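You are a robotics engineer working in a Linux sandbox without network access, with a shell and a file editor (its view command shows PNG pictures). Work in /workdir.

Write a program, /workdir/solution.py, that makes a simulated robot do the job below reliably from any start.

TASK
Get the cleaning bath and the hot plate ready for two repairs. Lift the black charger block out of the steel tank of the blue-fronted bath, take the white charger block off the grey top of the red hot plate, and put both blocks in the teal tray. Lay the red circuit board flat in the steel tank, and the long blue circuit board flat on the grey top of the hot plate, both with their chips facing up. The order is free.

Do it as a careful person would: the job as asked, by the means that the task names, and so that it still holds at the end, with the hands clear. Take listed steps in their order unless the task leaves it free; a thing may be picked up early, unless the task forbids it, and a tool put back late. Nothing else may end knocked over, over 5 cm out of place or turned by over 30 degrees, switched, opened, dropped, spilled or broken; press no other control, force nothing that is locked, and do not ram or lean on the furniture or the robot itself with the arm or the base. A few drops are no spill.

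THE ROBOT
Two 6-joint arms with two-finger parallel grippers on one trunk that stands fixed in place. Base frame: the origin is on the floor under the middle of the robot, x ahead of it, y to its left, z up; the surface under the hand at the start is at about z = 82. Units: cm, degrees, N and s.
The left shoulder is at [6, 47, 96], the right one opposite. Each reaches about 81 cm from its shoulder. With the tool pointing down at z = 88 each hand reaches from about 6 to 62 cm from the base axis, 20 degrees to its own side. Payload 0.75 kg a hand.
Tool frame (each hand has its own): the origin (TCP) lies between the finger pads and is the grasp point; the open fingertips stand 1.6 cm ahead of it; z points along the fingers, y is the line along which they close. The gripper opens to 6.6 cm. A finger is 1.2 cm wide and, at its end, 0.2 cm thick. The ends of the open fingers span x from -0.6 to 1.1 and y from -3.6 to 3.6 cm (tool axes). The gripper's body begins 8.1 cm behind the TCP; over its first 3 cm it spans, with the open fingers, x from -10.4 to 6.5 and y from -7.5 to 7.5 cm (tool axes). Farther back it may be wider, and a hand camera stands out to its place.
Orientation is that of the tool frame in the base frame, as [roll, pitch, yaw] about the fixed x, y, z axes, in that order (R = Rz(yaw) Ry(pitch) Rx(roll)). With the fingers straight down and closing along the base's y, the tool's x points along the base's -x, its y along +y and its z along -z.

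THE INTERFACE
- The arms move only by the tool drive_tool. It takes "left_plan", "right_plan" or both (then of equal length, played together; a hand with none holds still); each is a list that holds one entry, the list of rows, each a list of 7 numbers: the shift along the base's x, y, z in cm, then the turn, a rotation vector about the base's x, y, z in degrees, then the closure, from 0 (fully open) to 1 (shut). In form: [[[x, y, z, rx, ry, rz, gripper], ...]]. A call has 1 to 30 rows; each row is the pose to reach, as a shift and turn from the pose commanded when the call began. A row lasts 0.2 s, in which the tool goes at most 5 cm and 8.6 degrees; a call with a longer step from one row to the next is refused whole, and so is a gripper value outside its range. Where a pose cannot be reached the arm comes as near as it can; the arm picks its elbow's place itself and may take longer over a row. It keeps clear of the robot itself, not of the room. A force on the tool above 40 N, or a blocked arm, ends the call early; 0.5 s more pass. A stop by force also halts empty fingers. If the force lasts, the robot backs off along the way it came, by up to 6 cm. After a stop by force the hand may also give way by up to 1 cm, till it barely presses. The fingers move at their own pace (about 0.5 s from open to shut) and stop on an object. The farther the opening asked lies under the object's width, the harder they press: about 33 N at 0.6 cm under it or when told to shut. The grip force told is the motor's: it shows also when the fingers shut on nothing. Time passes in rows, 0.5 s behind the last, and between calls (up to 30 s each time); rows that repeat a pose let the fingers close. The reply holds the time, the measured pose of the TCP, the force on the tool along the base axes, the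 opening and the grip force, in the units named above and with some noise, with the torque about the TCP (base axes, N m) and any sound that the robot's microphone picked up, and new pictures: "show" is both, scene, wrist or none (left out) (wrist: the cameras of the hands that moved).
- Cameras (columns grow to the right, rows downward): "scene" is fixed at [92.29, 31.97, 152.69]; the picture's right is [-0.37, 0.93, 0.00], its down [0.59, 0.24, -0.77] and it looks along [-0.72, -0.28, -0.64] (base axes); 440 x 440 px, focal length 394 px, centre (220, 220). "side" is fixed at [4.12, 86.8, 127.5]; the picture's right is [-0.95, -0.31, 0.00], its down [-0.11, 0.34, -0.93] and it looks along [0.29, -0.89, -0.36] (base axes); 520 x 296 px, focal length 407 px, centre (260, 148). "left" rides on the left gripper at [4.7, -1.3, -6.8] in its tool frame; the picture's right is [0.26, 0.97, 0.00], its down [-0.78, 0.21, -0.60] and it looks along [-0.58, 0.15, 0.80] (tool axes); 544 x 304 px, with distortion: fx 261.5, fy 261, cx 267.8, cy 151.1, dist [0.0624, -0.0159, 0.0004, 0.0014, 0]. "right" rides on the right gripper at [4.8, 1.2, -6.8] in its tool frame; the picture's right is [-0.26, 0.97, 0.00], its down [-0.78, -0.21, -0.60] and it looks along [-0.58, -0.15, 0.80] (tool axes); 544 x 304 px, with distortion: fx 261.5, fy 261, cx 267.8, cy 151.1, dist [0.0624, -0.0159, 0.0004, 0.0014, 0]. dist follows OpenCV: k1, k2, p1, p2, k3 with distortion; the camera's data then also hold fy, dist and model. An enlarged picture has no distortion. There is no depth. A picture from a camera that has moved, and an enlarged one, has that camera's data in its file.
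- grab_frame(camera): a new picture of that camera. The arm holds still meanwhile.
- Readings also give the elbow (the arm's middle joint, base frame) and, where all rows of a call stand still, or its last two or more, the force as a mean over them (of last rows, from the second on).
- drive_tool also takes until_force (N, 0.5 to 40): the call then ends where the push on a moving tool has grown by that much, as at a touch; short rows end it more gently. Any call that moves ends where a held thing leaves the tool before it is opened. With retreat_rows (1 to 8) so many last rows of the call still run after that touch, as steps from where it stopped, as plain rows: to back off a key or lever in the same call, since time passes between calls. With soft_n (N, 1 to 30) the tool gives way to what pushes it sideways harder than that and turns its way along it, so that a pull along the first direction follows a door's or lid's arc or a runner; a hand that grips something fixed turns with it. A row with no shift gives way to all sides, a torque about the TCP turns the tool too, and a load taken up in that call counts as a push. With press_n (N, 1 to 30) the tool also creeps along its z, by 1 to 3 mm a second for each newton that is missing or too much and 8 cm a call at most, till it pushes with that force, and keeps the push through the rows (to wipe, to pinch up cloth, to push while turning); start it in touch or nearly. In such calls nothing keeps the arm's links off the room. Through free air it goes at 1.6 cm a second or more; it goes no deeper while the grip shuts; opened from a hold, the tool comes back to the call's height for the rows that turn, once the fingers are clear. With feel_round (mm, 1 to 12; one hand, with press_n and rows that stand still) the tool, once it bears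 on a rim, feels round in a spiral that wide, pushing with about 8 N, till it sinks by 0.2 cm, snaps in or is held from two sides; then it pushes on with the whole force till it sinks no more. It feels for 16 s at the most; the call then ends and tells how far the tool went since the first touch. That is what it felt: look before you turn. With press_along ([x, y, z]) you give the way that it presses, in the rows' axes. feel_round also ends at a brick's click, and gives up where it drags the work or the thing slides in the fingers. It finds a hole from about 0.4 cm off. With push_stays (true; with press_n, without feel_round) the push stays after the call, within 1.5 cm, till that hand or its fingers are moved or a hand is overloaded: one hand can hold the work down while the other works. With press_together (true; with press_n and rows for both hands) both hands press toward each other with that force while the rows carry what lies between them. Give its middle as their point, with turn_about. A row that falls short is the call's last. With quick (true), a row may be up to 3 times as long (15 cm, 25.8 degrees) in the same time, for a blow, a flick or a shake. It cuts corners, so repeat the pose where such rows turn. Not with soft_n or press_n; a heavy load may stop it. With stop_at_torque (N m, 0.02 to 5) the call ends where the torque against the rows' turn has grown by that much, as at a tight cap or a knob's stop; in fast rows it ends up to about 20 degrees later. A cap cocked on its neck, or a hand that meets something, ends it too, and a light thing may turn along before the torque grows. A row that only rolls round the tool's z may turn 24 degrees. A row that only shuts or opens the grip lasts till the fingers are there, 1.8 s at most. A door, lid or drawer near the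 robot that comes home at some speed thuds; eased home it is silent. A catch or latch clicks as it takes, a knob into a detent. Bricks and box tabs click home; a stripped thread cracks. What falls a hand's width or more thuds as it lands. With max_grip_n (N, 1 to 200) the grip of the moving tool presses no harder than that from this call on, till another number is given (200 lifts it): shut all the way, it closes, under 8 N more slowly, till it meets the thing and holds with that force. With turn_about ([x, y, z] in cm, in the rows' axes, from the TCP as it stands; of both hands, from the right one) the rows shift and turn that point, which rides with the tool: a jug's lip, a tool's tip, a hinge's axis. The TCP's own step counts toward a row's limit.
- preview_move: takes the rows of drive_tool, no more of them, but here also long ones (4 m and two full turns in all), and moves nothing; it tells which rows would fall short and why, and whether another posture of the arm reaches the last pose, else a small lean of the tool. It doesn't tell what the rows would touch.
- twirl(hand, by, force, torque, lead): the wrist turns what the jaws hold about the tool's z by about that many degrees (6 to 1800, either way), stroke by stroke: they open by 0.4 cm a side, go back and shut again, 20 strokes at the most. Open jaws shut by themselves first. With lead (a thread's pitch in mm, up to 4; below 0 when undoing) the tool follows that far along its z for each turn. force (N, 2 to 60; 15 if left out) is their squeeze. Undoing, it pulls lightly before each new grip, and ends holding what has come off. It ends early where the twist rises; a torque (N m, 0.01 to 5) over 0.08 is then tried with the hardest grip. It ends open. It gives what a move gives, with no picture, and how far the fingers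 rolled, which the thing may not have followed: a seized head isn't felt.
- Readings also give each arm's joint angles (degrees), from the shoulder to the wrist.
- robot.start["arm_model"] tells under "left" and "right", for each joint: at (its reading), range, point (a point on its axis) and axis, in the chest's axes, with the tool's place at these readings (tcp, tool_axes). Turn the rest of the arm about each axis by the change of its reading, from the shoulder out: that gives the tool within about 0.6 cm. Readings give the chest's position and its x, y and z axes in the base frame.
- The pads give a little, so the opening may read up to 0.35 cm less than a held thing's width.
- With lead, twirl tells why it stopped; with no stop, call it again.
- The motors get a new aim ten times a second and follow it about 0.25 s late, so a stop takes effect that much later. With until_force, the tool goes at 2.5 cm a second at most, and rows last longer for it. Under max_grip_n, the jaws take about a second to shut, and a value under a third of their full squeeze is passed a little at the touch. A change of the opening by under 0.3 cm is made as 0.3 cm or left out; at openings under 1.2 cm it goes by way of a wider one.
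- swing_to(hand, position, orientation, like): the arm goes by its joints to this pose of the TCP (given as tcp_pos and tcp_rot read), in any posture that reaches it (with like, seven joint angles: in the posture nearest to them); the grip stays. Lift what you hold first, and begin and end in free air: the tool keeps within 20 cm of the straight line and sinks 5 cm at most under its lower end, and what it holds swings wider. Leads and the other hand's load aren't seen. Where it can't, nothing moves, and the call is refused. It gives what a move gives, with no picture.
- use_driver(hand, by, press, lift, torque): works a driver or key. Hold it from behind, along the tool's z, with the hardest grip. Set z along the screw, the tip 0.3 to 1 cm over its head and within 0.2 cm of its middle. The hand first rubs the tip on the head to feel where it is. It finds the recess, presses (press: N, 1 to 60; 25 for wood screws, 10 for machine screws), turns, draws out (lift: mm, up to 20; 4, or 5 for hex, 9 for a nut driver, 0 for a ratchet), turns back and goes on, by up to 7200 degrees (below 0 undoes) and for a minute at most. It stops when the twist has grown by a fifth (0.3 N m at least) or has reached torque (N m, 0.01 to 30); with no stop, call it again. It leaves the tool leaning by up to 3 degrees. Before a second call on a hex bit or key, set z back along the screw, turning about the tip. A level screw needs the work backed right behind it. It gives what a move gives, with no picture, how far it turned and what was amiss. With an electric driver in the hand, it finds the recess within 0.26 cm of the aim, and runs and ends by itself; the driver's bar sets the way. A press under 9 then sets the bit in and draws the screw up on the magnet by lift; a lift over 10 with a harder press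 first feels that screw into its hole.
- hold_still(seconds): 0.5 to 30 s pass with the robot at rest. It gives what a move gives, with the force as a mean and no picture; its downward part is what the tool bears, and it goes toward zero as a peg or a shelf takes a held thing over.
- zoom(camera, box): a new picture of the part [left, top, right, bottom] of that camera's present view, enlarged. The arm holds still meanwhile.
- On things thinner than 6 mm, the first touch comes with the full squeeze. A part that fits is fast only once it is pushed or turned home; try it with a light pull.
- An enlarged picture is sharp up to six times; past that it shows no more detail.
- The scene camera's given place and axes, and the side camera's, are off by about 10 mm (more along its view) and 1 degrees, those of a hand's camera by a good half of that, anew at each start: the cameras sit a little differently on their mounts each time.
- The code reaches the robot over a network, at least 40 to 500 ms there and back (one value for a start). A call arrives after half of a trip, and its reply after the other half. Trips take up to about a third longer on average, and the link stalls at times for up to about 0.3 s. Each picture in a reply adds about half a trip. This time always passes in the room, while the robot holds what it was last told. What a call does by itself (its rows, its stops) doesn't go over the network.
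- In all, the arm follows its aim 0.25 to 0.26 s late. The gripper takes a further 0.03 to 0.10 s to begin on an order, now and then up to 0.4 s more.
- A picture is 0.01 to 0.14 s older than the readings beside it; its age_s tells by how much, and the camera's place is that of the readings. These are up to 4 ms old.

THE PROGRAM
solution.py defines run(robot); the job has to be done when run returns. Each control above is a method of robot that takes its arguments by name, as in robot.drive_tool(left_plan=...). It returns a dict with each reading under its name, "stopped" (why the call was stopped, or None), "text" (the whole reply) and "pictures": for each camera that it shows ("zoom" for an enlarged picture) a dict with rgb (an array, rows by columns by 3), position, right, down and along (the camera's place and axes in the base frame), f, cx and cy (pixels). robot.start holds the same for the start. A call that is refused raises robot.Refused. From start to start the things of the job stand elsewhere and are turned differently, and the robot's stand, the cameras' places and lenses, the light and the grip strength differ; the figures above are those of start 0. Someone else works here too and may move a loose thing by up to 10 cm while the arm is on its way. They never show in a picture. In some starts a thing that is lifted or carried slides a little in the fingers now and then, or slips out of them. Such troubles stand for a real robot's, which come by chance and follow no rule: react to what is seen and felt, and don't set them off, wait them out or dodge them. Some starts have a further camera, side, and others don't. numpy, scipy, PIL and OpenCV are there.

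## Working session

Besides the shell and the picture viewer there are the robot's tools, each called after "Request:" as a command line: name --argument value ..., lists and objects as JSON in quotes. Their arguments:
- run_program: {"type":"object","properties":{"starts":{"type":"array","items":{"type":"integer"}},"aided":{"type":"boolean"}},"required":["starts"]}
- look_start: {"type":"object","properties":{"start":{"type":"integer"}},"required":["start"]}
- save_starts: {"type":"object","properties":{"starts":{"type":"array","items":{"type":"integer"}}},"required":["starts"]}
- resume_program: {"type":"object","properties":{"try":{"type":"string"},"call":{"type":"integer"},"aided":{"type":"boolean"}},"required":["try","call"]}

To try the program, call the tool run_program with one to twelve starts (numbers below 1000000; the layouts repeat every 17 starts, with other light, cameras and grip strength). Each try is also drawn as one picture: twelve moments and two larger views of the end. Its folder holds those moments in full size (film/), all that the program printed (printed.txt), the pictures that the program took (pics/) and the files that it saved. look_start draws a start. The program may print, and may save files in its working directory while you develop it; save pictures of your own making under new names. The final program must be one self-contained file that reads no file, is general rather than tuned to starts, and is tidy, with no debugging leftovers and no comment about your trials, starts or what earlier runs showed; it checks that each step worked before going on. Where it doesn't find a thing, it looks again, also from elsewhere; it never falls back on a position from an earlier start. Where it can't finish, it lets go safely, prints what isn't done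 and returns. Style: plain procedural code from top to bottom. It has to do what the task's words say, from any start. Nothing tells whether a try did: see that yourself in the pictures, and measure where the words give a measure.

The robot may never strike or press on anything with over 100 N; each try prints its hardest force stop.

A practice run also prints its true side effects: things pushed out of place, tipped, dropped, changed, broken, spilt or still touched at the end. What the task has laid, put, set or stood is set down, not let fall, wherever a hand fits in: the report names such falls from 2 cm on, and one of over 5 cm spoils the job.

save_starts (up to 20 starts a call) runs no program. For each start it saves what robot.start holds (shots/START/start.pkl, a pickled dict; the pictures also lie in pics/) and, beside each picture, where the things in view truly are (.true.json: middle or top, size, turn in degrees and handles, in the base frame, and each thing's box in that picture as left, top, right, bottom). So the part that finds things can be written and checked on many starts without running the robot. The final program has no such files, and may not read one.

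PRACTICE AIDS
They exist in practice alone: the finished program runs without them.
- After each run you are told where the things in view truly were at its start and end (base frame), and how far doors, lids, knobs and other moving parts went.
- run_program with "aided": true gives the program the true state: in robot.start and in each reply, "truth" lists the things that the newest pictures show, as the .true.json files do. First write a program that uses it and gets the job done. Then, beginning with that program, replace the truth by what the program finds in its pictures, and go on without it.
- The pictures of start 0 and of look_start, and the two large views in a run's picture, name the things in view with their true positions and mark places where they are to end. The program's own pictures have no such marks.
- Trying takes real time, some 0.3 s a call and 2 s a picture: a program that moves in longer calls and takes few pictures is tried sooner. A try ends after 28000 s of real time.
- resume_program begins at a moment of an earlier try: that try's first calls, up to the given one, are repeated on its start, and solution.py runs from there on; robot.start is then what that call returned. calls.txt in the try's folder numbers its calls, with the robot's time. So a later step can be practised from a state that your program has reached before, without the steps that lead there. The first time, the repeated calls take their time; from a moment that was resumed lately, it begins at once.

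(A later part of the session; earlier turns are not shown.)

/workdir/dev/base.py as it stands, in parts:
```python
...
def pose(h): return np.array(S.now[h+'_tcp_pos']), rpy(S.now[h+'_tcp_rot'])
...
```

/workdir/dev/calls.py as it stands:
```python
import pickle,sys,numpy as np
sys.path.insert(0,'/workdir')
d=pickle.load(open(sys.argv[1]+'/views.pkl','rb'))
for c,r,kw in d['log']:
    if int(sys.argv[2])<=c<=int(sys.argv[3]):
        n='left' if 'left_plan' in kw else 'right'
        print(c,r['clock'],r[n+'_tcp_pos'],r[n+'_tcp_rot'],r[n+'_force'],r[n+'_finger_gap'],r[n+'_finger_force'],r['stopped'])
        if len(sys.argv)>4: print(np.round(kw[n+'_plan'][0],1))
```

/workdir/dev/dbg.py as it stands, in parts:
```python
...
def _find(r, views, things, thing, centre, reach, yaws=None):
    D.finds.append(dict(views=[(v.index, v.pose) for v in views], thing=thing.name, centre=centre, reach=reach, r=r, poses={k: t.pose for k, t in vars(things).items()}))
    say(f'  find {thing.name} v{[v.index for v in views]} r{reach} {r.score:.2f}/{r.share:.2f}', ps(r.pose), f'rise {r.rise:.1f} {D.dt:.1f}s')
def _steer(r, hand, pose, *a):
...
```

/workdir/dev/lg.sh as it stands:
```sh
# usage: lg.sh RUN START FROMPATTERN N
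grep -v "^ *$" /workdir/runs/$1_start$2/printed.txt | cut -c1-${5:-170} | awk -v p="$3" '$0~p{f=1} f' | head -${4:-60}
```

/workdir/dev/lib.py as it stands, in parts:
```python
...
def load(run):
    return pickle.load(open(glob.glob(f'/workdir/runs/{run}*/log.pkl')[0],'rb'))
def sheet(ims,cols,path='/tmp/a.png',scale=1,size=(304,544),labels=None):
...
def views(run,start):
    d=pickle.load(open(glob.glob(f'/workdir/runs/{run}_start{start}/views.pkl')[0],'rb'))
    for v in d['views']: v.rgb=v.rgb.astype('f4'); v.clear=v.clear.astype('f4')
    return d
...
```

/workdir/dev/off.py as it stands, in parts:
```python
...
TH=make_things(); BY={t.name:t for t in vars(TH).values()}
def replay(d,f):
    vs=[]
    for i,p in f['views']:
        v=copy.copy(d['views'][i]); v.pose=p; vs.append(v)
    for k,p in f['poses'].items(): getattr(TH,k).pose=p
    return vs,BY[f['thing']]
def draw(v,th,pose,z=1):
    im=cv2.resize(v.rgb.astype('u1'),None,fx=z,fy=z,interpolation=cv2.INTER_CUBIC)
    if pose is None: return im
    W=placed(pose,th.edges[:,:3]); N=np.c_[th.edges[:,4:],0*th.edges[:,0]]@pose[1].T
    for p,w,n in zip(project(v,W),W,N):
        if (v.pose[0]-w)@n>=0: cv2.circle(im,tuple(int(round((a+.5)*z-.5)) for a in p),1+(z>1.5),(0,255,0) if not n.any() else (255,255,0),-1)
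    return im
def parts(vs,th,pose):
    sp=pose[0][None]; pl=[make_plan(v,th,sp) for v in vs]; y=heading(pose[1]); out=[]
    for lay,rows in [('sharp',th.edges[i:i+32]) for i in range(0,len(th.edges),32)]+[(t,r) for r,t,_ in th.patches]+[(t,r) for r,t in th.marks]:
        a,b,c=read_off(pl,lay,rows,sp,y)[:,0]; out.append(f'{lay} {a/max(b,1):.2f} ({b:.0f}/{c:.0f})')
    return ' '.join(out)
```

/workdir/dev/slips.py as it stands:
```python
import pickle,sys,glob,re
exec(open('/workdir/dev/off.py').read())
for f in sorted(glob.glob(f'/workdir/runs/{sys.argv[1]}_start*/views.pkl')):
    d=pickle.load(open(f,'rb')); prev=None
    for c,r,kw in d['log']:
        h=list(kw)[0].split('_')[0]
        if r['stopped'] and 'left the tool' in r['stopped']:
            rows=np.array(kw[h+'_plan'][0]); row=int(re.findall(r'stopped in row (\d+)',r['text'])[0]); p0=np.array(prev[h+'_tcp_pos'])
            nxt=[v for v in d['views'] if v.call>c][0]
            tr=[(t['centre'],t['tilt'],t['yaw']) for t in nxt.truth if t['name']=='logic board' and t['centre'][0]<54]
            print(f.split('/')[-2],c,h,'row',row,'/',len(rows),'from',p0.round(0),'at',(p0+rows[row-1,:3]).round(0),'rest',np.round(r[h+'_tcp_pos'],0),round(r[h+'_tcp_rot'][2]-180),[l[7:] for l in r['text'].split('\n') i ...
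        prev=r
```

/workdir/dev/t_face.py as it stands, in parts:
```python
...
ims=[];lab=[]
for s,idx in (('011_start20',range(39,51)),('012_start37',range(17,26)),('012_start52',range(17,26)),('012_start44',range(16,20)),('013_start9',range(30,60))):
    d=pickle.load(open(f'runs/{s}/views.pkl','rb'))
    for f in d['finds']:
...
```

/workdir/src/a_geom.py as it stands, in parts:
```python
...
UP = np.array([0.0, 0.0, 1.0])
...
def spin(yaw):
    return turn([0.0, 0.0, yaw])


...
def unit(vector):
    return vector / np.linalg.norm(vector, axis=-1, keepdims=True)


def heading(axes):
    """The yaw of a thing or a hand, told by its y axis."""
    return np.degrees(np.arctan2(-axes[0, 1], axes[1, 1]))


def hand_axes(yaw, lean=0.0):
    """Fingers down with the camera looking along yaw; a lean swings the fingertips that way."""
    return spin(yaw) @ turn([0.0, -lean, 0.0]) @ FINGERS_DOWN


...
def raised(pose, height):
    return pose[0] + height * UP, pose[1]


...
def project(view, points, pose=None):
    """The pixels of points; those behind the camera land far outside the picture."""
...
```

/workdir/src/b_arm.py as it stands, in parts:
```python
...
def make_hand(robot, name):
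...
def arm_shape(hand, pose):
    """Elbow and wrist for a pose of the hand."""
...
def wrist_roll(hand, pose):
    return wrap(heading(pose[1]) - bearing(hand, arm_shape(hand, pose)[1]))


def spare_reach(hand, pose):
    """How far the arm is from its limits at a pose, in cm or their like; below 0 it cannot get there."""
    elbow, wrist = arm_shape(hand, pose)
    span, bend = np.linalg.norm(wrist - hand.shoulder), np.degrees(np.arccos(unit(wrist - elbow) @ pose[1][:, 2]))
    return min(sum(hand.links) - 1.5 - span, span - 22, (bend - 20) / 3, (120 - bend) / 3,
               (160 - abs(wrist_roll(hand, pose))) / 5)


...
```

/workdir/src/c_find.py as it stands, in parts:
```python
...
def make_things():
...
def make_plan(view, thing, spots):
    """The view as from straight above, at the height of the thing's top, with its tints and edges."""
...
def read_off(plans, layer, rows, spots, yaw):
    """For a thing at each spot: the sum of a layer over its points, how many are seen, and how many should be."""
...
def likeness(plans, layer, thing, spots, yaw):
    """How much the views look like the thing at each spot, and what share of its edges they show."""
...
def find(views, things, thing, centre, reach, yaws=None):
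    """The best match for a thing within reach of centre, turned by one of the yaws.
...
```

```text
truly, at the start (base frame, cm): wall charger middle [36.6, 33.1, 92.5], turned -92.0 degrees; job tray middle [41.0, 5.0, 83.2], turned 0.0 degrees; wall charger middle [42.0, -28.1, 92.5], turned -75.0 degrees; logic board middle [27.2, 7.1, 82.2], turned -101.0 degrees; ultrasonic bath tank top [36.7, 33.1, 91.2], turned -90.0 degrees; logic board middle [27.2, -11.9, 82.2], turned 54.0 degrees; preheater plate top [39.0, -29.0, 91.2], turned -90.0 degrees; ultrasonic bath stop button middle [27.8, 25.4, 87.0], slid to -0.0 (shut 0.0, open 0.3); ultrasonic bath start button middle [27.8, 29.0, 87.0], slid to -0.0 (shut 0.0, open 0.3); ultrasonic bath middle [36.7, 33.1, 89.3], turned -90.0 degrees; ultrasonic bath time dial middle [27.0, 34.0, 86.5], turned to 120.0 degrees (shut 0.0, open 240.0); mended lead left half middle [52.1, 12.3, 82.4]; mended lead left plug middle [52.0, 18.6, 82.6], turned -88.0 degrees; preheater heat dial middle [29.0, -29.3, 85.6], turned to 0.0 degrees (shut 0.0, open 240.0); sleeved splice middle [52.5, 5.5, 82.6], turned -88.0 degrees; preheater middle [39.0, -29.0, 86.6], turned -90.0 degrees
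truly, at the end (base frame, cm): wall charger middle [40.2, 9.9, 83.7], turned -128.0 degrees; job tray middle [41.2, 5.1, 83.2], turned 0.0 degrees; wall charger middle [40.8, 0.6, 83.7], turned -41.0 degrees; logic board middle [36.3, 32.6, 91.4], turned -89.0 degrees; ultrasonic bath tank top [36.7, 33.1, 91.2], turned -90.0 degrees; logic board middle [39.8, -29.6, 91.4], turned 21.0 degrees; preheater plate top [39.0, -29.0, 91.2], turned -90.0 degrees; preheater power switch middle [29.6, -35.5, 86.0], turned to -12.0 degrees (shut -12.0, open 12.0); ultrasonic bath middle [36.7, 33.1, 89.3], turned -90.0 degrees; preheater heat dial middle [29.0, -29.3, 85.6], turned to 0.0 degrees (shut 0.0, open 240.0); preheater middle [39.0, -29.0, 86.6], turned -90.0 degrees; ultrasonic bath cord middle [43.8, 43.0, 83.1]; ultrasonic bath plug middle [43.1, 52.0, 84.1], turned -87.0 degrees; preheater cord middle [51.1, -33.8, 83.7]; screwdriver middle [50.7, -37.2, 82.6], turned 0.0 degrees; preheater plug middle [56.1, -39.0, 84.3], turned -90.0 degrees
truly, parts that move: ultrasonic bath stop button slides from 0 (shut) to 3 (open) mm: -0 at the start, -0 to -0 on the way, -0 at the end; ultrasonic bath start button slides from 0 (shut) to 3 (open) mm: -0 at the start, -0 to -0 on the way, -0 at the end; ultrasonic bath time dial turns from 0 (shut) to 240 (open) degrees: 120 at the start, 120 to 120 on the way, 120 at the end; preheater heat dial turns from 0 (shut) to 240 (open) degrees: 0 at the start, 0 to 0 on the way, 0 at the end; preheater power switch turns from -12 (shut) to 12 (open) degrees: -12 at the start, -12 to -12 on the way, -12 at the end; board holder screw knob turns from 0 (shut) to 630 (open) degrees: 0 at the start, 0 to 0 on the way, 0 at the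 end; board holder jaw slides from 0 (shut) to 14 (open) mm: 0 at the start, 0 to 0 on the way, 0 at the end
4,11.6,97.5|-48) -> (37.4,11.6,97.5|-48) err [-0.21 -0.06  0.62 -1.    0.45 -0.11] gap 6.55
[241   384]   find black charger v[51] r14 0.75/1.00 (40.0,8.4,82.4|-43) rise 0.0 0.8s
[241   384] DELIVERED black charger (40.0,8.4,82.4|-43)
[242   388]     travel left (32.6,33.4,104.2|-27) -> (32.6,33.4,104.2|-27) err [ 0.23 -0.15  0.05 -0.61  0.78 -0.36] gap 6.55
[244   389]   find red board v[52] r14 0.97/1.00 (36.3,31.4,91.2|-1) rise 0.8 0.3s
[244   389] DELIVERED red board (36.3,31.4,91.2|-1)
[245   392]     travel left (22.0,36.0,110.0|-0) -> (22.0,36.0,110.0|-0) err [ 0.3  -0.23  0.4  -0.67 -0.21 -0.06] gap 6.55
Done: the black charger is to lie in or on the tray.
Done: the white charger is to lie in or on the tray.
Done: the red board is to lie in or on the bath.
Done: the blue board is to lie in or on the hot plate.
                                                                                                                                                                                                                                                                                                                                                                                                                                                                                                                                                                                                                                                                                                                                                                                                                                                                                                                                                                                                                                                                                                                                                                                                                                                                                                                                                                                                                                                                                                                     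                                        ['white charger:ok', 'blue board:ok', 'black charger:ok', 'red board:ok', 'white charger:ok', 'blue board:ok', 'black charger:ok', 'red board:ok'] 245 calls 53 pictures

start 111: the program ran to its end; ended at 571 s after 282 calls; force stops 0; side effects: none; picture: runs/014_start111/film.png
truly, at the start (base frame, cm): wall charger middle [41.6, 33.1, 92.5], turned -92.0 degrees; job tray middle [46.0, 5.0, 83.2], turned 0.0 degrees; wall charger middle [48.7, -28.1, 92.5], turned 157.0 degrees; logic board middle [31.8, 9.8, 82.2], turned 136.0 degrees; ultrasonic bath tank top [41.7, 33.0, 91.2], turned -90.0 degrees; logic board middle [33.1, -14.8, 82.2], turned 120.0 degrees; preheater plate top [44.0, -29.0, 91.2], turned -90.0 degrees; ultrasonic bath stop button middle [32.8, 25.4, 87.0], slid to -0.0 (shut 0.0, open 0.3); ultrasonic bath start button middle [32.8, 29.0, 87.0], slid to -0.0 (shut 0.0, open 0.3); ultrasonic bath middle [41.8, 33.0, 89.3], turned -90.0 degrees; ultrasonic bath time dial middle [32.0, 34.0, 86.5], turned to 120.0 degrees (shut 0.0, open 240.0); preheater heat dial middle [33.9, -29.3, 85.6], turned to 0.0 degrees (shut 0.0, open 240.0); mended lead left half middle [57.1, 12.3, 82.4]; mended lead left plug middle [57.0, 18.6, 82.6], turned -88.0 degrees; sleeved splice middle [57.5, 5.5, 82.6], turned -88.0 degrees; preheater middle [44.0, -29.0, 86.6], turned -90.0 degrees
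truly, at the end (base frame, cm): wall charger middle [45.3, 9.2, 83.7], turned -140.0 degrees; job tray middle [46.0, 5.0, 83.2], turned 0.0 degrees; wall charger middle [45.6, 0.0, 83.7], turned 179.0 degrees; logic board middle [42.0, 32.4, 91.4], turned -90.0 degrees; ultrasonic bath tank top [41.7, 33.1, 91.2], turned -90.0 degrees; logic board middle [43.1, -29.5, 91.4], turned 90.0 degrees; preheater plate top [44.0, -29.0, 91.2], turned -90.0 degrees; preheater power switch middle [34.6, -35.5, 86.0], turned to -12.0 degrees (shut -12.0, open 12.0); preheater heat dial middle [33.9, -29.3, 85.6], turned to 0.0 degrees (shut 0.0, open 240.0); ultrasonic bath middle [41.8, 33.1, 89.3], turned -90.0 degrees; preheater middle [44.0, -29.0, 86.6], turned -90.0 degrees; ultrasonic bath cord middle [48.8, 43.0, 83.0]; ultrasonic bath plug middle [47.8, 52.2, 84.1], turned -86.0 degrees; preheater cord middle [56.1, -33.8, 83.7]; screwdriver middle [55.7, -37.2, 82.6], turned 0.0 degrees
truly, parts that move: ultrasonic bath stop button slides from 0 (shut) to 3 (open) mm: -0 at the start, -0 to -0 on the way, -0 at the end; ultrasonic bath start button slides from 0 (shut) to 3 (open) mm: -0 at the start, -0 to -0 on the way, -0 at the end; ultrasonic bath time dial turns from 0 (shut) to 240 (open) degrees: 120 at the start, 120 to 120 on the way, 120 at the end; preheater heat dial turns from 0 (shut) to 240 (open) degrees: 0 at the start, 0 to 0 on the way, 0 at the end; preheater power switch turns from -12 (shut) to 12 (open) degrees: -12 at the start, -12 to -12 on the way, -12 at the end; board holder screw knob turns from 0 (shut) to 630 (open) degrees: 0 at the start, 0 to 0 on the way, 0 at the end; board holder jaw slides from 0 (shut) to 14 (open) mm: 0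 at the start, 0 to 0 on the way, 0 at the end
7.5|-43) err [-0.2  -0.02  0.6  -0.69  0.49 -0.07] gap 6.55
[278   561]   find black charger v[60] r14 0.83/1.00 (45.8,9.8,82.4|-49) rise 0.0 0.6s
[278   561] DELIVERED black charger (45.8,9.8,82.4|-49)
[279   565]     travel left (37.2,34.7,104.2|-22) -> (37.2,34.7,104.2|-22) err [ 0.26 -0.17 -0.41 -0.45  1.35  0.04] gap 6.55
[281   567]   find red board v[61] r14 0.93/1.00 (41.3,33.0,91.2|-0) rise 0.4 0.3s
[281   567] DELIVERED red board (41.3,33.0,91.2|-0)
[282   571]     travel left (22.0,36.0,110.0|-0) -> (22.0,36.0,110.0|-0) err [ 0.31 -0.22  0.48 -0.57  0.07 -0.16] gap 6.55
Done: the black charger is to lie in or on the tray.
Done: the white charger is to lie in or on the tray.
Done: the red board is to lie in or on the bath.
Done: the blue board is to lie in or on the hot plate.
                                                                                                                                                                                                                                                                                                                                                                                                                                                                                                                                                                                                                                                                                                                                                                                                                                                                                                                                                                                                                                                                                                                                                                                                                                                                                                                                                                                                                                                                                                                                                             ['moved?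 white charger', 'white charger:ok', 'slid', 'blue board:ok', 'black charger:ok', 'red board:ok', 'white charger:ok', 'blue board:ok', 'black charger:ok', 'red board:ok'] 282 calls 62 pictures
```

```bash
cd /workdir; sh dev/lg.sh 014 109 "find white" 62 165 | grep -v "travel"; python3 dev/slips.py 014; python3 - <<'E'
import pickle
d=pickle.load(open('/workdir/runs/014_start109/views.pkl','rb'))
last=None
for v in d['views']:
    t=[(x['centre'],x['tilt'],x['yaw']) for x in v.truth if x['name']=='wall charger' and x['centre'][1]<3]
    if t and t!=last: print(v.index,v.call,t); last=t
E
```

```text
[ 85   159]   find white charger v[26] r14 0.76/1.00 (49.5,-25.4,91.2|125) rise 0.0 1.4s
[ 85   159] grip 3.7 (array([0. , 0. , 0.2]), np.float64(-0.0), np.float64(25.0)) 6.6 4.4s
[ 87   172]     steer (51.3,-28.1,98.3|125) err [ 0.33 -0.12 -1.5  -0.19  1.7  -0.04] F [29.0, 5.7, 3.6]
[ 88   172]   find white charger v[27] r1.4 0.56/1.00 (48.6,-24.3,91.2|124) rise -0.8 0.1s
[ 89   175]     steer (49.8,-26.0,96.0|124) err [-0.06 -0.07  0.01  0.   -0.29  0.07] F [25.8, 6.2, 2.9]
[ 90   175]   find white charger v[28] r1.4 0.58/0.84 (49.0,-24.8,91.2|125) rise -0.4 0.3s
[ 90   175]     opening 6.6 gap 6.59 0.1 (49.7,-26.1,96.0|124)
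[ 91   177]     steer (50.0,-26.2,95.0|125) err [-0.25  0.07  0.99  0.16 -0.64 -0.19] F [-8.8, -3.5, -2.4]
[ 92   179]     steer (49.8,-25.9,94.2|125) err [ 0.13 -0.04  1.13  0.42 -1.26  0.22] F [4.7, -0.1, 6.1]
[ 93   181]     steer (49.0,-24.8,92.3|125) err [ 0.14  0.03 -0.09  0.02 -0.32 -0.14] F [5.3, -0.2, 6.6]
[ 93   181]     touch from (49.1,-24.8,92.2|125) err [ 0.14  0.03 -0.09  0.02 -0.32 -0.14] F [5.3, -0.2, 6.6]
[ 95   184]     touched at (49.1,-24.8,92.0|124) F [-12.6, -4.6, 0.2]
[ 96   186]     squeezed 3.94 31.0 (49.0,-24.8,92.0|125) F [-10.9, -3.3, 0.4]
[ 96   186] put white charger grip [-0.02  0.    0.2 ] cost 2.2
[ 97   190] !! TEXT ['heard: thud', 'stopped in row 9 (right hand): the held thing left the tool; the commanded pose is now the measured one']
white charger: the right hand fell short of its aim (stopped in row 9 (right hand): the held thing left the tool; the commanded pose is now the measured one)
[ 98   191]     opening 5.0 gap 4.99 0.1 (46.8,-11.0,95.3|105)
[100   195]     opening 6.6 gap 6.59 0.0 (46.7,-11.0,101.8|106)
[100   195] let go
[103   200]   find tray v[29] r14 0.74/0.78 (45.9,4.2,82.0|-4) rise -0.4 0.4s
[106   204]   find white charger v[30] r14 0.40/0.64 (55.9,-21.7,82.0|-31) rise 0.0 1.0s
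[106   204]   find white charger v[30] r14 0.49/0.50 (56.9,-16.0,82.0|-90) rise 0.0 0.9s
[106   204]   find white charger v[30] r14 0.43/0.60 (54.9,-20.5,82.0|-121) rise 0.0 0.9s
[106   204]   find white charger v[30] r14 0.46/0.80 (54.5,-14.9,82.0|-180) rise 0.0 1.1s
[109   214]   find white charger v[31] r14 0.38/0.57 (54.6,-12.7,82.0|-7) rise 0.0 0.4s
[109   214]   find white charger v[31] r14 0.34/0.28 (48.6,-16.5,82.0|-151) rise 0.0 0.4s
[109   214]   find white charger v[31] r14 0.36/0.33 (48.9,-14.6,82.0|121) rise 0.0 0.5s
[109   214]   find white charger v[31] r14 0.45/0.71 (54.9,-12.6,82.0|178) rise 0.0 0.7s
[112   223]   find white charger v[32] r14 0.36/0.56 (55.5,-16.4,82.0|177) rise 0.0 0.6s
[112   223]   find white charger v[32] r14 0.36/0.55 (52.8,-16.2,82.0|178) rise 0.0 0.5s
[112   223]   find white charger v[32] r14 0.42/0.44 (57.2,-18.2,82.0|-90) rise 0.0 0.5s
[112   223]   find white charger v[32] r14 0.47/0.57 (57.1,-18.4,82.0|-96) rise 0.0 0.6s
[115   231]   find white charger v[33] r14 0.39/0.34 (52.2,-19.2,82.0|179) rise 0.0 0.5s
[115   231]   find white charger v[33] r14 0.35/0.28 (52.0,-15.2,82.0|-173) rise 0.0 0.4s
[115   231]   find white charger v[33] r14 0.37/0.29 (51.3,-14.7,82.0|-176) rise 0.0 0.5s
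[115   231]   find white charger v[33] r14 0.57/0.50 (56.0,-9.2,82.0|-93) rise 0.0 0.6s
[118   239]   find white charger v[34] r14 0.38/0.34 (50.9,-12.0,82.0|-90) rise 0.0 0.3s
[118   239]   find white charger v[34] r14 0.45/0.34 (50.9,-12.0,82.0|-90) rise 0.0 0.2s
[118   239]   find white charger v[34] r14 0.46/0.35 (56.4,-16.1,82.0|177) rise 0.0 0.3s
[118   239]   find white charger v[34] r14 0.45/0.35 (56.6,-16.8,82.0|-5) rise 0.0 0.5s
[121   247]   find white charger v[35] r14 0.38/1.00 (51.4,-18.0,82.0|-47) rise 0.0 0.7s
[121   247]   find white charger v[35] r14 0.41/0.54 (49.4,-9.3,82.0|-180) rise 0.0 0.6s
[121   247]   find white charger v[35] r14 0.49/0.55 (48.4,-8.8,82.0|-180) rise 0.0 0.6s
[121   247]   find white charger v[35] r14 0.52/1.00 (48.6,-16.1,82.0|-151) rise -0.4 0.9s
[124   255]   find white charger v[36] r14 0.37/0.45 (50.5,-15.9,82.0|-158) rise 0.0 0.6s
[124   255]   find white charger v[36] r14 0.34/0.98 (56.9,-16.0,82.0|-100) rise 0.0 0.5s
[124   255]   find white charger v[36] r14 0.36/0.93 (56.7,-16.3,82.0|-98) rise 0.0 0.6s
[124   255]   find white charger v[36] r14 0.37/0.93 (55.1,-14.9,82.0|-177) rise 0.0 0.8s
[127   262]   find white charger v[37] r14 0.43/0.43 (54.5,-20.3,82.0|59) rise 0.0 0.9s
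[127   262]   find white charger v[37] r14 0.48/0.44 (57.3,-15.8,82.0|-89) rise -0.4 0.8s
[127   262]   find white charger v[37] r14 0.46/0.50 (56.2,-16.1,82.0|-92) rise 0.0 0.8s
[127   262]   find white charger v[37] r14 0.45/0.78 (54.2,-14.9,82.0|-0) rise 0.0 1.0s
014_start102 160 right row 13 / 21 from [29. -4. 84.] at [37. -2. 88.] rest [36. -3. 86.] -313 [] [([31.4, 6.2, 82.2], 0, 177.0), ([35.1, -4.7, 82.2], 0, 129.0)]
014_start105 205 left row 8 / 19 from [26.  4. 83.] at [29.  5. 88.] rest [29.  5. 86.] -60 [] [([26.9, 5.2, 82.2], 0, -158.0), ([39.2, -28.8, 91.4], 0, -120.0)]
014_start109 97 right row 9 / 18 from [ 50. -25.  93.] at [47. -8. 93.] rest [ 48. -11.  96.] -255 ['thud'] [([32.8, 8.5, 82.2], 0, 98.0), ([31.4, -9.1, 82.2], 0, -175.0)]
0 5 [([50.0, -24.8, 92.5], 0, 34.0)]
29 103 [([49.2, -15.2, 84.6], 90, 33.0)]
```

```bash
cd /workdir; python3 dev/calls.py runs/014_start109 85 98; python3 - <<'E'
exec(open('/workdir/dev/off.py').read())
d=pickle.load(open('/workdir/runs/014_start109/views.pkl','rb'))
idx=[26,28,29,30,31,35]
sheet([d['views'][i].rgb for i in idx],2,size=(304,544),labels=[str(i) for i in idx])
E
```

```text
86 169.8 [52.61, -28.65, 101.63] [-179.6, 25.0, -55.4] [-28.8, -4.7, -10.2] 6.59 0.0 None
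87 172.1 [52.4, -27.94, 97.62] [-179.1, 24.9, -55.6] [29.0, 5.7, 3.6] 6.59 0.1 None
89 174.8 [50.42, -25.87, 96.87] [-177.2, 23.9, -55.7] [25.8, 6.2, 2.9] 6.59 0.1 None
91 177.2 [50.4, -25.87, 96.85] [-176.8, 23.8, -54.8] [-8.8, -3.5, -2.4] 6.59 0.1 None
92 179.0 [50.54, -25.69, 96.19] [-176.1, 23.6, -54.1] [4.7, -0.1, 6.1] 6.59 0.1 None
93 181.4 [49.78, -24.57, 93.06] [-177.2, 23.8, -54.9] [5.3, -0.2, 6.6] 6.59 0.0 None
94 183.0 [49.81, -24.57, 92.87] [-177.1, 23.9, -55.3] [12.2, -0.5, 20.5] 6.59 0.0 None
95 184.0 [49.77, -24.58, 92.89] [-177.2, 24.0, -55.4] [-12.6, -4.6, 0.2] 6.56 0.0 None
96 186.4 [49.68, -24.6, 92.88] [-177.3, 24.0, -54.9] [-10.9, -3.3, 0.4] 3.94 31.0 None
97 189.6 [47.54, -10.58, 96.25] [-178.9, 25.6, -75.1] [-0.1, 1.8, 0.1] 2.98 0.1 stopped in row 9 (right hand): the held thing left the tool; the commanded pose is now the measured one
98 191.4 [47.54, -10.59, 96.25] [-178.9, 25.6, -75.1] [0.6, 2.7, -1.2] 4.99 0.1 None
```

View /tmp/a.png

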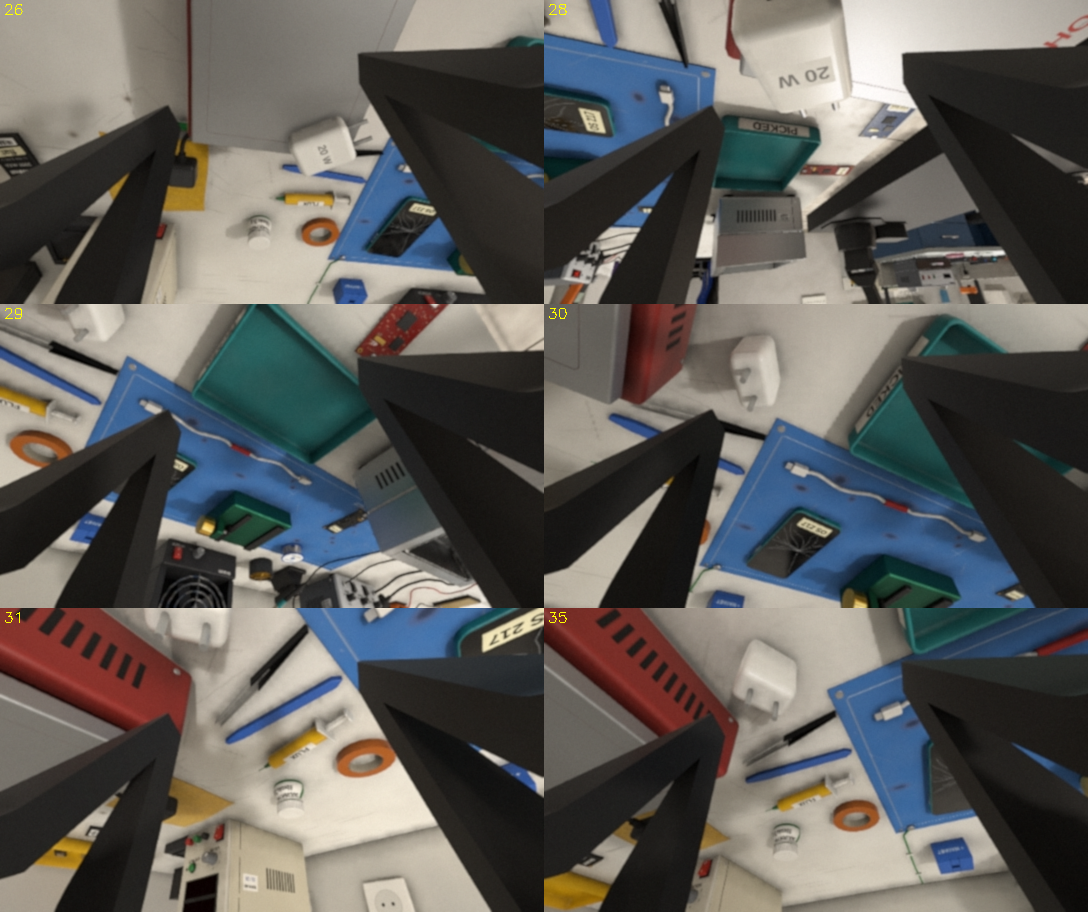

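```bash
cd /workdir; cat > dev/t_end.py <<'E'
exec(open('/workdir/dev/off.py').read())
if len(sys.argv)>1: exec(open(sys.argv[1]).read()); TH=make_things(); BY={t.name:t for t in vars(TH).values()}
for s,name,P,k,rng in (('014_start109','white charger',(48.8,-15.8),3,range(29,60)),('011_start21','white charger',(48.5,-19),2,range(53,80)),('011_start21','white charger',(44.5,-15),2,range(41,52)),('011_start20','black charger',(43,17.5),2,range(54,74))):
    d=pickle.load(open(f'runs/{s}/views.pkl','rb')); seen=set()
    for f in d['finds']:
        i=f['views'][0][0]
        if i in seen or i not in rng or f['thing']!=name: continue
        seen.add(i); vs,th=replay(d,f); v=vs[0]; v.rgb=v.rgb.astype('f4'); v.clear=v.clear.astype('f4')
        px=project(v,np.array([*P,85.]))
        if not(30<px[0]<514 and 25<px[1]<280) or not v.clear[int(px[1]),int(px[0])]: continue
        t=SimpleNamespace(**{**vars(th),**th.shapes[k]}); r=find(vs,TH,t,np.array([*P,82.]),2.5)
        if r.pose and r.share>.7: print(s[4:],i,f'{r.score:.2f}/{r.share:.2f}',r.pose[0],round(heading(r.pose[1])),round(r.rise,1),re.sub(r' \(.*?\)','',parts(vs,t,raised(r.pose,r.rise))),'dist',round(np.linalg.norm(v.pose[0]-r.pose[0])))
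E
python3 dev/t_end.py; python3 - <<'E'
exec(open('/workdir/dev/off.py').read())
st=pickle.load(open(sorted(glob.glob('/workdir/shots/*/start.pkl'))[0],'rb'))
h=make_hand(SimpleNamespace(start=st),'right'); print(h.links,h.length,h.shoulder)
for p in ((np.array([51.3,-28.1,98.3]),hand_axes(125,25)),(np.array([49,-24.8,91.4]),hand_axes(125,25)),(np.array([49,-24.8,91.4]),hand_axes(-55,25)),(np.array([49,-24.8,91.4]),hand_axes(-55,0))):
    e,w=arm_shape(h,p); print(spare_reach(h,p),np.linalg.norm(w-h.shoulder),np.degrees(np.arccos(unit(w-e)@p[1][:,2])),wrist_roll(h,p))
E
```

```text
start109 30 0.30/0.81 [ 51.25 -17.19  82.  ] 123 0.0 sharp 0.21 sharp 0.47 pale 1.00 plain 1.00 dist 26
start109 35 0.57/1.00 [ 48.47 -15.87  82.  ] 30 0.0 sharp 0.55 sharp 0.70 pale 1.00 plain 0.67 dist 24
start109 37 0.35/1.00 [ 48.83 -16.22  82.  ] 29 -0.4 sharp 0.24 sharp 0.69 pale 1.00 plain 0.67 dist 23
start109 39 0.28/1.00 [ 51.19 -13.22  82.  ] -93 0.0 sharp 0.45 sharp -0.05 pale 1.00 plain 1.00 dist 24
start109 41 0.29/1.00 [ 48.8  -15.14  82.  ] 117 0.0 sharp 0.17 sharp 0.84 pale 1.00 plain 0.67 dist 23
start109 43 0.29/1.00 [ 50.19 -12.95  82.  ] -91 0.0 sharp 0.39 sharp 0.10 pale 1.00 plain 0.83 dist 26
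start109 45 0.27/1.00 [ 48.8  -17.13  82.  ] -60 0.0 sharp 0.30 sharp 0.30 pale 0.67 plain 0.83 dist 25
start109 48 0.34/1.00 [ 51.38 -13.41  82.  ] 89 0.0 sharp 0.45 sharp -0.11 pale 1.00 plain 1.00 dist 26
start109 50 0.45/0.90 [ 47.81 -16.46  82.  ] -149 0.0 sharp 0.51 sharp 0.42 pale 1.00 plain 0.67 dist 22
start21 53 0.48/1.00 [ 49.31 -18.35  82.  ] 152 0.0 sharp 0.54 sharp 0.27 pale 1.00 plain 0.83 dist 12
start21 62 0.24/1.00 [ 47.37 -17.47  82.  ] -3 0.0 sharp 0.27 sharp 0.19 pale 1.00 plain 0.75 dist 38
start21 64 0.41/0.83 [ 49.52 -18.61  82.  ] -31 -0.4 sharp 0.49 sharp 0.39 pale 1.00 plain 0.73 dist 39
start21 66 0.38/1.00 [ 49.07 -18.6   82.  ] 150 0.0 sharp 0.47 sharp 0.20 pale 1.00 plain 1.00 dist 37
start21 70 0.50/0.75 [ 48.5  -17.71  82.  ] -34 0.0 sharp 0.55 sharp 0.56 pale 1.00 plain 1.00 dist 24
start21 75 0.52/1.00 [ 48.9  -18.43  82.  ] 150 0.0 sharp 0.65 sharp 0.32 pale 1.00 plain 0.67 dist 35
start21 76 0.34/1.00 [ 48.98 -17.22  82.  ] 63 0.0 sharp 0.30 sharp 0.55 pale 0.92 plain 0.67 dist 46
start21 77 0.60/1.00 [ 48.74 -18.03  82.  ] 152 0.0 sharp 0.58 sharp 0.68 pale 1.00 plain 0.83 dist 26
start20 55 0.62/0.90 [42.68 17.82 82.  ] 168 0.0 sharp 0.79 sharp 0.22 dark 1.00 plain 0.75 dist 24
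start20 56 0.63/1.00 [42.43 17.74 82.  ] -12 0.0 sharp 0.82 sharp 0.24 dark 1.00 plain 0.92 dist 25
start20 57 0.38/1.00 [42.19 18.15 82.  ] -88 0.0 sharp 0.44 sharp 0.15 dark 1.00 plain 0.92 dist 34
start20 58 0.65/1.00 [42.36 17.84 82.  ] -12 0.4 sharp 0.76 sharp 0.31 dark 1.00 plain 0.92 dist 27
start20 60 0.56/1.00 [42.59 18.44 82.  ] -11 -0.4 sharp 0.52 sharp 0.74 dark 1.00 plain 0.67 dist 25
start20 62 0.59/1.00 [42.6 17.9 82. ] -12 0.0 sharp 0.81 sharp 0.16 dark 1.00 plain 0.83 dist 25
start20 63 0.59/1.00 [42.52 17.82 82.  ] 170 0.0 sharp 0.74 sharp 0.28 dark 1.00 plain 0.75 dist 25
start20 67 0.56/0.85 [42.52 18.15 82.  ] 168 0.0 sharp 0.63 sharp 0.53 dark 0.75 plain 0.75 dist 24
start20 71 0.36/1.00 [41.06 19.52 82.  ] -94 0.0 sharp 0.43 sharp 0.06 dark 1.00 plain 0.92 dist 27
start20 73 0.26/1.00 [41.95 19.28 82.  ] -172 0.0 sharp 0.32 sharp 0.04 dark 1.00 plain 0.83 dist 43
[np.float64(30.587240803969227), np.float64(30.00362811394649)] 21.572047967096417 [  6.02 -46.98  96.  ]
2.887040492082342 56.20382842583337 99.87498996549937 112.26840098294838
6.516209258465551 52.57465965945016 85.06432063251043 108.02936482940072
8.81502549712264 50.27584342079307 75.94873021967089 -93.14466257691477
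7.833838061676865 51.25703085623885 76.76117322354084 -82.29617642292757
```

```bash
cd /workdir; cat > dev/picks.py <<'E'
import pickle,sys,glob,re,numpy as np
for p in sorted(glob.glob(f'/workdir/runs/{sys.argv[1]}_start*')):
    d=pickle.load(open(p+'/views.pkl','rb')); L={c:(r,kw) for c,r,kw in d['log']}
    T=[l for l in open(p+'/printed.txt') if l.strip()]
    for i,l in enumerate(T):
        m=re.match(r'\[ *(\d+) .*put (\w+) charger',l)
        if m and re.match(sys.argv[2],m[2]):
            a=next(x for x in T[i::-1] if 'touch from' in x); b=next(x for x in T[i::-1] if 'touched at' in x); g=next(x for x in T[i::-1] if '] grip' in x)
            ca,cb=int(a[1:4]),int(b[1:4]); n='left' if 'left_plan' in L[cb][1] else 'right'
            nxt=next((x for x in T[i:] if 'carried' in x or '!!' in x),'')
            print(p[-8:],m[2],'lean',re.findall(r'float64\((.*?)\)',g)[-1],'z',[L[c][0][n+'_tcp_pos'][2] for c in range(ca,cb)],'F',[L[c][0][n+'_force'][2] for c in range(ca,cb)],re.search(r'\(.*?\)',b)[0],'SLIP' if '!!' in nxt else nxt.split()[-1])
E
python3 dev/picks.py '01[34]' white
```

```text
_start12 white lean 32.0 z [92.5, 92.42] F [0.2, 12.3] (39.0,-24.3,92.0|65) 0.86
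_start13 white lean 10.0 z [93.87, 92.97, 92.96] F [8.3, 14.8, 24.3] (35.1,-26.0,91.4|21) 0.82
3_start2 white lean 25.0 z [93.84, 93.19, 93.21] F [5.0, 15.9, 24.5] (39.6,-31.0,91.5|56) -0.23
_start29 white lean 32.0 z [92.33, 92.37] F [4.0, 18.7] (38.9,-23.7,92.2|63) 1.92
_start34 white lean 32.0 z [92.96, 92.95] F [0.9, 13.1] (41.7,-24.9,91.9|54) 1.75
_start42 white lean 10.0 z [93.92, 93.14, 93.13] F [5.9, 15.2, 21.6] (40.8,-28.5,91.9|10) 1.69
3_start5 white lean 25.0 z [93.49, 92.95] F [6.6, 22.8] (38.8,-33.1,91.9|126) SLIP
3_start5 white lean 25.0 z [93.09, 92.79] F [7.2, 25.3] (38.4,-26.5,91.9|112) -0.13
3_start9 white lean 32.0 z [93.2, 92.87] F [-0.3, 11.0] (49.1,-27.2,91.6|64) -0.02
start100 white lean 10.0 z [93.87, 92.97, 92.96] F [7.4, 18.3, 29.2] (34.2,-28.9,91.8|25) -0.42
start101 white lean 18.0 z [93.63, 93.19] F [1.1, 14.8] (47.4,-32.2,91.5|19) -0.2
start102 white lean 25.0 z [93.51, 92.95] F [7.3, 16.2] (35.5,-22.8,91.7|56) 1.87
start103 white lean 25.0 z [94.35, 93.49, 93.49] F [4.5, 8.5, 19.7] (39.1,-31.4,91.7|124) -0.06
start104 white lean 18.0 z [93.79, 93.18] F [5.9, 20.3] (40.1,-31.0,91.6|55) -0.67
start105 white lean 18.0 z [93.57, 92.91, 92.89] F [6.5, 13.5, 21.7] (43.4,-25.6,91.6|76) 0.23
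start106 white lean 0.0 z [93.56, 92.87, 92.89] F [6.5, 19.3, 24.4] (44.1,-33.3,91.7|-52) 0.82
start107 white lean 25.0 z [93.25, 92.96] F [6.2, 26.1] (39.0,-33.0,91.9|128) -0.15
start108 white lean 25.0 z [93.53, 92.91] F [6.8, 16.5] (40.7,-25.4,91.7|69) -0.19
start109 white lean 25.0 z [93.06, 92.87] F [6.6, 20.5] (49.1,-24.8,92.0|124) SLIP
start110 white lean 10.0 z [93.93, 93.14, 93.14] F [6.9, 15.4, 22.3] (40.8,-28.6,92.0|11) 1.28
start111 white lean 32.0 z [93.13, 92.94] F [-0.2, 12.1] (43.4,-26.1,91.6|59) -0.11
```

```bash
cd /workdir; cat > dev/t_multi.py <<'E'
exec(open('/workdir/dev/off.py').read())
if len(sys.argv)>1: exec(open(sys.argv[1]).read()); TH=make_things(); BY={t.name:t for t in vars(TH).values()}
for s,name,P,rng,C in (('014_start109','white charger',(48.8,-15.8),range(29,52),(47,-11)),('011_start21','white charger',(48.7,-18.3),range(53,80),(46,-15)),('011_start20','black charger',(42.5,17.8),range(55,74),(42,15))):
    d=pickle.load(open(f'runs/{s}/views.pkl','rb')); V={}
    for f in d['finds']:
        i=f['views'][0][0]
        if i in V or i not in rng or f['thing']!=name: continue
        vs,th=replay(d,f); v=vs[0]; v.rgb=v.rgb.astype('f4'); v.clear=v.clear.astype('f4'); V[i]=v
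    near=[v for v in V.values() if np.linalg.norm(v.pose[0][:2]-C)<18]
    for n in (3,6,len(near)):
        out=[]
        for sh in th.shapes[1:]:
            t=SimpleNamespace(**{**vars(th),**sh}); r=find(near[:n],TH,t,np.array([*C,82.]),12)
            out.append(f'{r.score:.2f}/{r.share:.2f} ({r.pose[0][0]:.1f},{r.pose[0][1]:.1f}|{heading(r.pose[1]):.0f})'+('*' if np.linalg.norm(r.pose[0][:2]-P)<2 else ' '))
        print(s,n,' | '.join(out),flush=True)
E
time python3 dev/t_multi.py
```

```text
014_start109 3 0.25/0.68 (56.8,-15.9|-97)  | 0.21/0.64 (48.3,-16.4|-145)* | 0.15/0.58 (54.5,-18.4|-66) 
014_start109 6 0.21/0.72 (56.8,-15.6|-90)  | 0.16/0.54 (49.2,-15.8|31)* | 0.20/0.52 (48.3,-15.7|-149)*
014_start109 21 0.18/0.67 (56.8,-16.6|-96)  | 0.16/0.66 (56.3,-16.1|91)  | 0.14/0.57 (48.3,-15.7|-150)*
011_start21 3 0.19/0.16 (47.4,-21.2|-29)  | 0.22/0.50 (47.5,-6.3|168)  | 0.18/0.42 (47.3,-8.7|76) 
011_start21 6 0.19/0.66 (57.3,-19.2|-84)  | 0.23/0.47 (49.3,-18.4|-26)* | 0.19/0.36 (48.2,-18.3|-32)*
011_start21 10 0.12/0.43 (56.2,-26.7|97)  | 0.23/0.52 (48.7,-18.1|-30)* | 0.18/0.46 (48.2,-18.3|-31)*
011_start20 3 0.19/0.93 (42.8,17.3|164)* | 0.52/0.94 (42.5,17.8|-13)* | 0.36/0.95 (41.6,17.7|-12)*
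011_start20 6 0.17/0.69 (42.7,18.7|-10)* | 0.43/0.70 (42.5,17.8|-13)* | 0.27/0.74 (42.3,17.5|-12)*
011_start20 14 0.15/0.39 (36.0,11.5|-101)  | 0.35/0.57 (42.5,17.8|-11)* | 0.20/0.58 (42.5,17.5|-10)*
real	2m6.340s
user	2m2.731s
sys	0m4.987s
```

```bash
cd /workdir; cat > dev/t_see.py <<'E'
exec(open('/workdir/dev/off.py').read())
if len(sys.argv)>1: exec(open(sys.argv[1]).read()); TH=make_things(); BY={t.name:t for t in vars(TH).values()}
ims=[];lab=[]
for s,name,P,k,idx in (('014_start109','white charger',(48.5,-15.9,31),3,(30,35,37,41,48,50)),('011_start21','white charger',(48.8,-18.2,151),2,(53,70,75,77)),('011_start20','black charger',(42.5,17.8,168),2,(56,60))):
    d=pickle.load(open(f'runs/{s}/views.pkl','rb'))
    for i in idx:
        f=[f for f in d['finds'] if f['views'][0][0]==i][0]; vs,th=replay(d,f); v=vs[0]
        t=SimpleNamespace(**{**vars(th),**th.shapes[k]}); pose=(np.array([*P[:2],82.]),spin(P[2]))
        im=draw(v,t,pose,2); c=(project(v,pose[0]+2.5*UP)*2).astype(int)
        im=np.pad(im,((130,130),(130,130),(0,0))); ims.append(im[c[1]:c[1]+260,c[0]:c[0]+260]); lab.append(f'{s[4:]} {i}')
sheet(ims,4,size=(260,260),labels=lab)
E
python3 dev/t_see.py
```

```text
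(no output)
```

View /tmp/a.png

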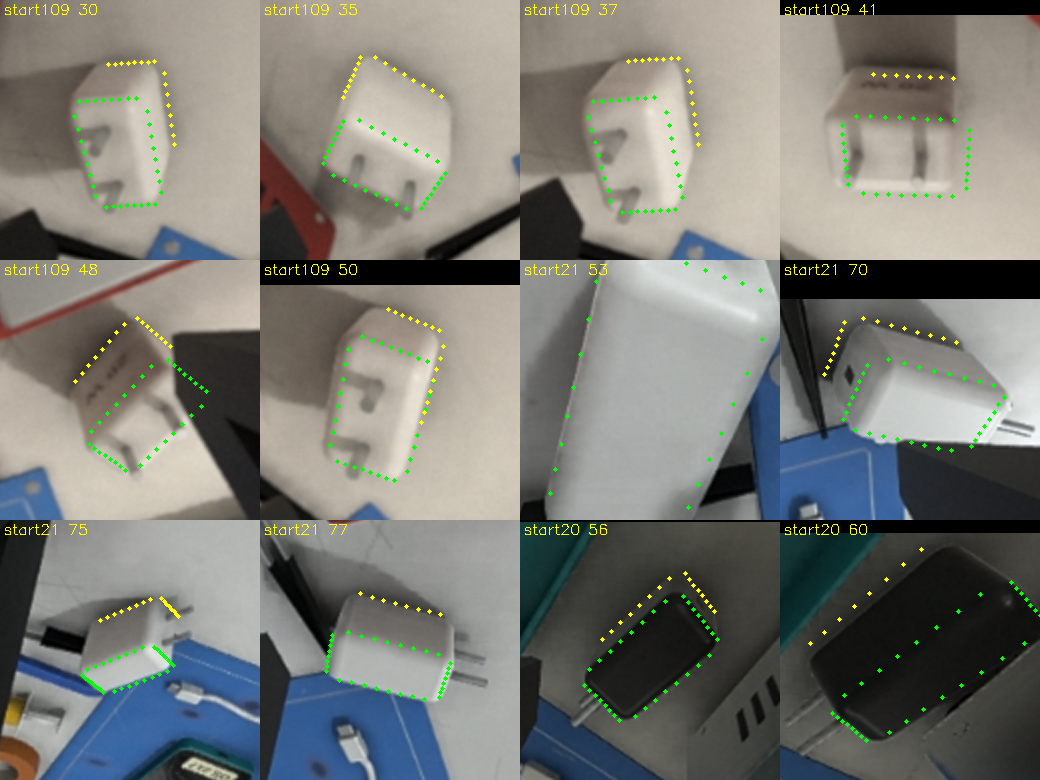

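```bash
cd /workdir; cat > dev/t_end2.py <<'E'
exec(open('/workdir/dev/off.py').read())
if len(sys.argv)>1: exec(open(sys.argv[1]).read()); TH=make_things(); BY={t.name:t for t in vars(TH).values()}
for s,name,P,k,idx in (('014_start109','white charger',(48.5,-15.9,31),3,(30,35,37,41,48,50)),('011_start21','white charger',(48.8,-18.2,151),2,(70,75,77)),('011_start20','black charger',(42.5,17.8,168),2,(56,60))):
    d=pickle.load(open(f'runs/{s}/views.pkl','rb'))
    for i in idx:
        f=[f for f in d['finds'] if f['views'][0][0]==i][0]; vs,th=replay(d,f); v=vs[0]; v.rgb=v.rgb.astype('f4'); v.clear=v.clear.astype('f4')
        t=SimpleNamespace(**{**vars(th),**th.shapes[k]}); c=np.array([*P[:2],82.])
        r=find(vs,TH,t,c,0.6,P[2]+np.array([0.])); w=find(vs,TH,t,f['centre'],14)
        pl=[make_plan(v,t,r.pose[0][None])]; y=heading(r.pose[1]); sp=raised(r.pose,r.rise)[0][None]
        e=[read_off(pl,'sharp',t.edges[j:j+8],sp,y)[:,0] for j in range(0,len(t.edges),8)]
        print(s[4:],i,f'true {r.score:.2f}/{r.share:.2f} rough {likeness(pl,"rough",t,sp,y)[0][0]:.2f}',' '.join(f'{a/b:.1f}' if b else '-' for a,b,_ in e),'| wide',f'{w.score:.2f}/{w.share:.2f}',w.pose[0][:2])
E
python3 dev/t_end2.py
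```

```text
start109 30 true 0.32/1.00 rough 0.15 0.1 0.1 0.5 0.6 - 0.7 0.4 - | wide 0.46/0.80 [ 54.48 -14.94]
start109 35 true 0.56/1.00 rough 0.40 0.5 0.4 0.6 0.6 - 0.6 0.8 - | wide 0.52/1.00 [ 48.62 -16.1 ]
start109 37 true 0.36/1.00 rough 0.25 0.0 0.0 0.3 0.5 - 0.8 0.6 - | wide 0.45/0.78 [ 54.22 -14.88]
start109 41 true 0.29/1.00 rough 0.26 0.4 0.4 -0.1 0.5 - - - 0.2 | wide 0.41/0.44 [ 43.94 -23.17]
start109 48 true 0.34/0.60 rough 0.27 0.4 0.6 - 0.4 - - 0.4 0.3 | wide 0.56/0.38 [ 49.39 -24.67]
start109 50 true 0.45/0.92 rough 0.38 0.1 0.9 0.5 0.6 - 0.6 -0.1 - | wide 0.43/0.90 [ 47.86 -16.47]
start21 70 true 0.50/0.77 rough 0.40 0.3 0.7 0.2 0.8 - 0.7 0.6 - | wide 0.59/0.57 [ 54.34 -21.04]
start21 75 true 0.51/1.00 rough 0.41 0.2 0.8 0.8 0.9 0.2 0.4 - - | wide 0.43/0.34 [ 24.02 -25.55]
start21 77 true 0.62/1.00 rough 0.51 0.6 0.7 0.3 0.8 - 0.7 - - | wide 0.60/1.00 [ 48.68 -18.04]
start20 56 true 0.63/1.00 rough 0.52 0.8 0.9 0.7 0.9 0.1 0.4 - - | wide 0.62/1.00 [42.43 17.76]
start20 60 true 0.55/1.00 rough 0.56 0.5 0.5 0.8 0.4 - 0.7 - - | wide 0.56/1.00 [42.63 18.47]
```

```bash
cd /workdir; ls runs/014_start109/film runs/014_start109/pics | head -24; python3 - <<'E'
import cv2,glob,numpy as np
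F=sorted(glob.glob('/workdir/runs/014_start109/film/*.png'))
a,b=cv2.imread(F[0]),cv2.imread(F[-1]); print(a.shape)
d=np.abs(cv2.GaussianBlur(a.astype('f4'),(0,0),1)-cv2.GaussianBlur(b.astype('f4'),(0,0),1))
cv2.imwrite('/tmp/a.png',np.hstack([a,b,(d*6).clip(0,255).astype('u1')]))
E
```

```text
runs/014_start109/film:
00_0s.png
01_38s.png
02_77s.png
03_117s.png
04_179s.png
05_260s.png
06_382s.png
07_537s.png
08_739s.png
09_866s.png
10_1012s.png
11_1175s.png

runs/014_start109/pics:
000_left.json
000_left.png
000_right.json
000_right.png
000_scene.json
000_scene.png
000_side.json
000_side.png
006_left.json
(400, 640, 3)
```

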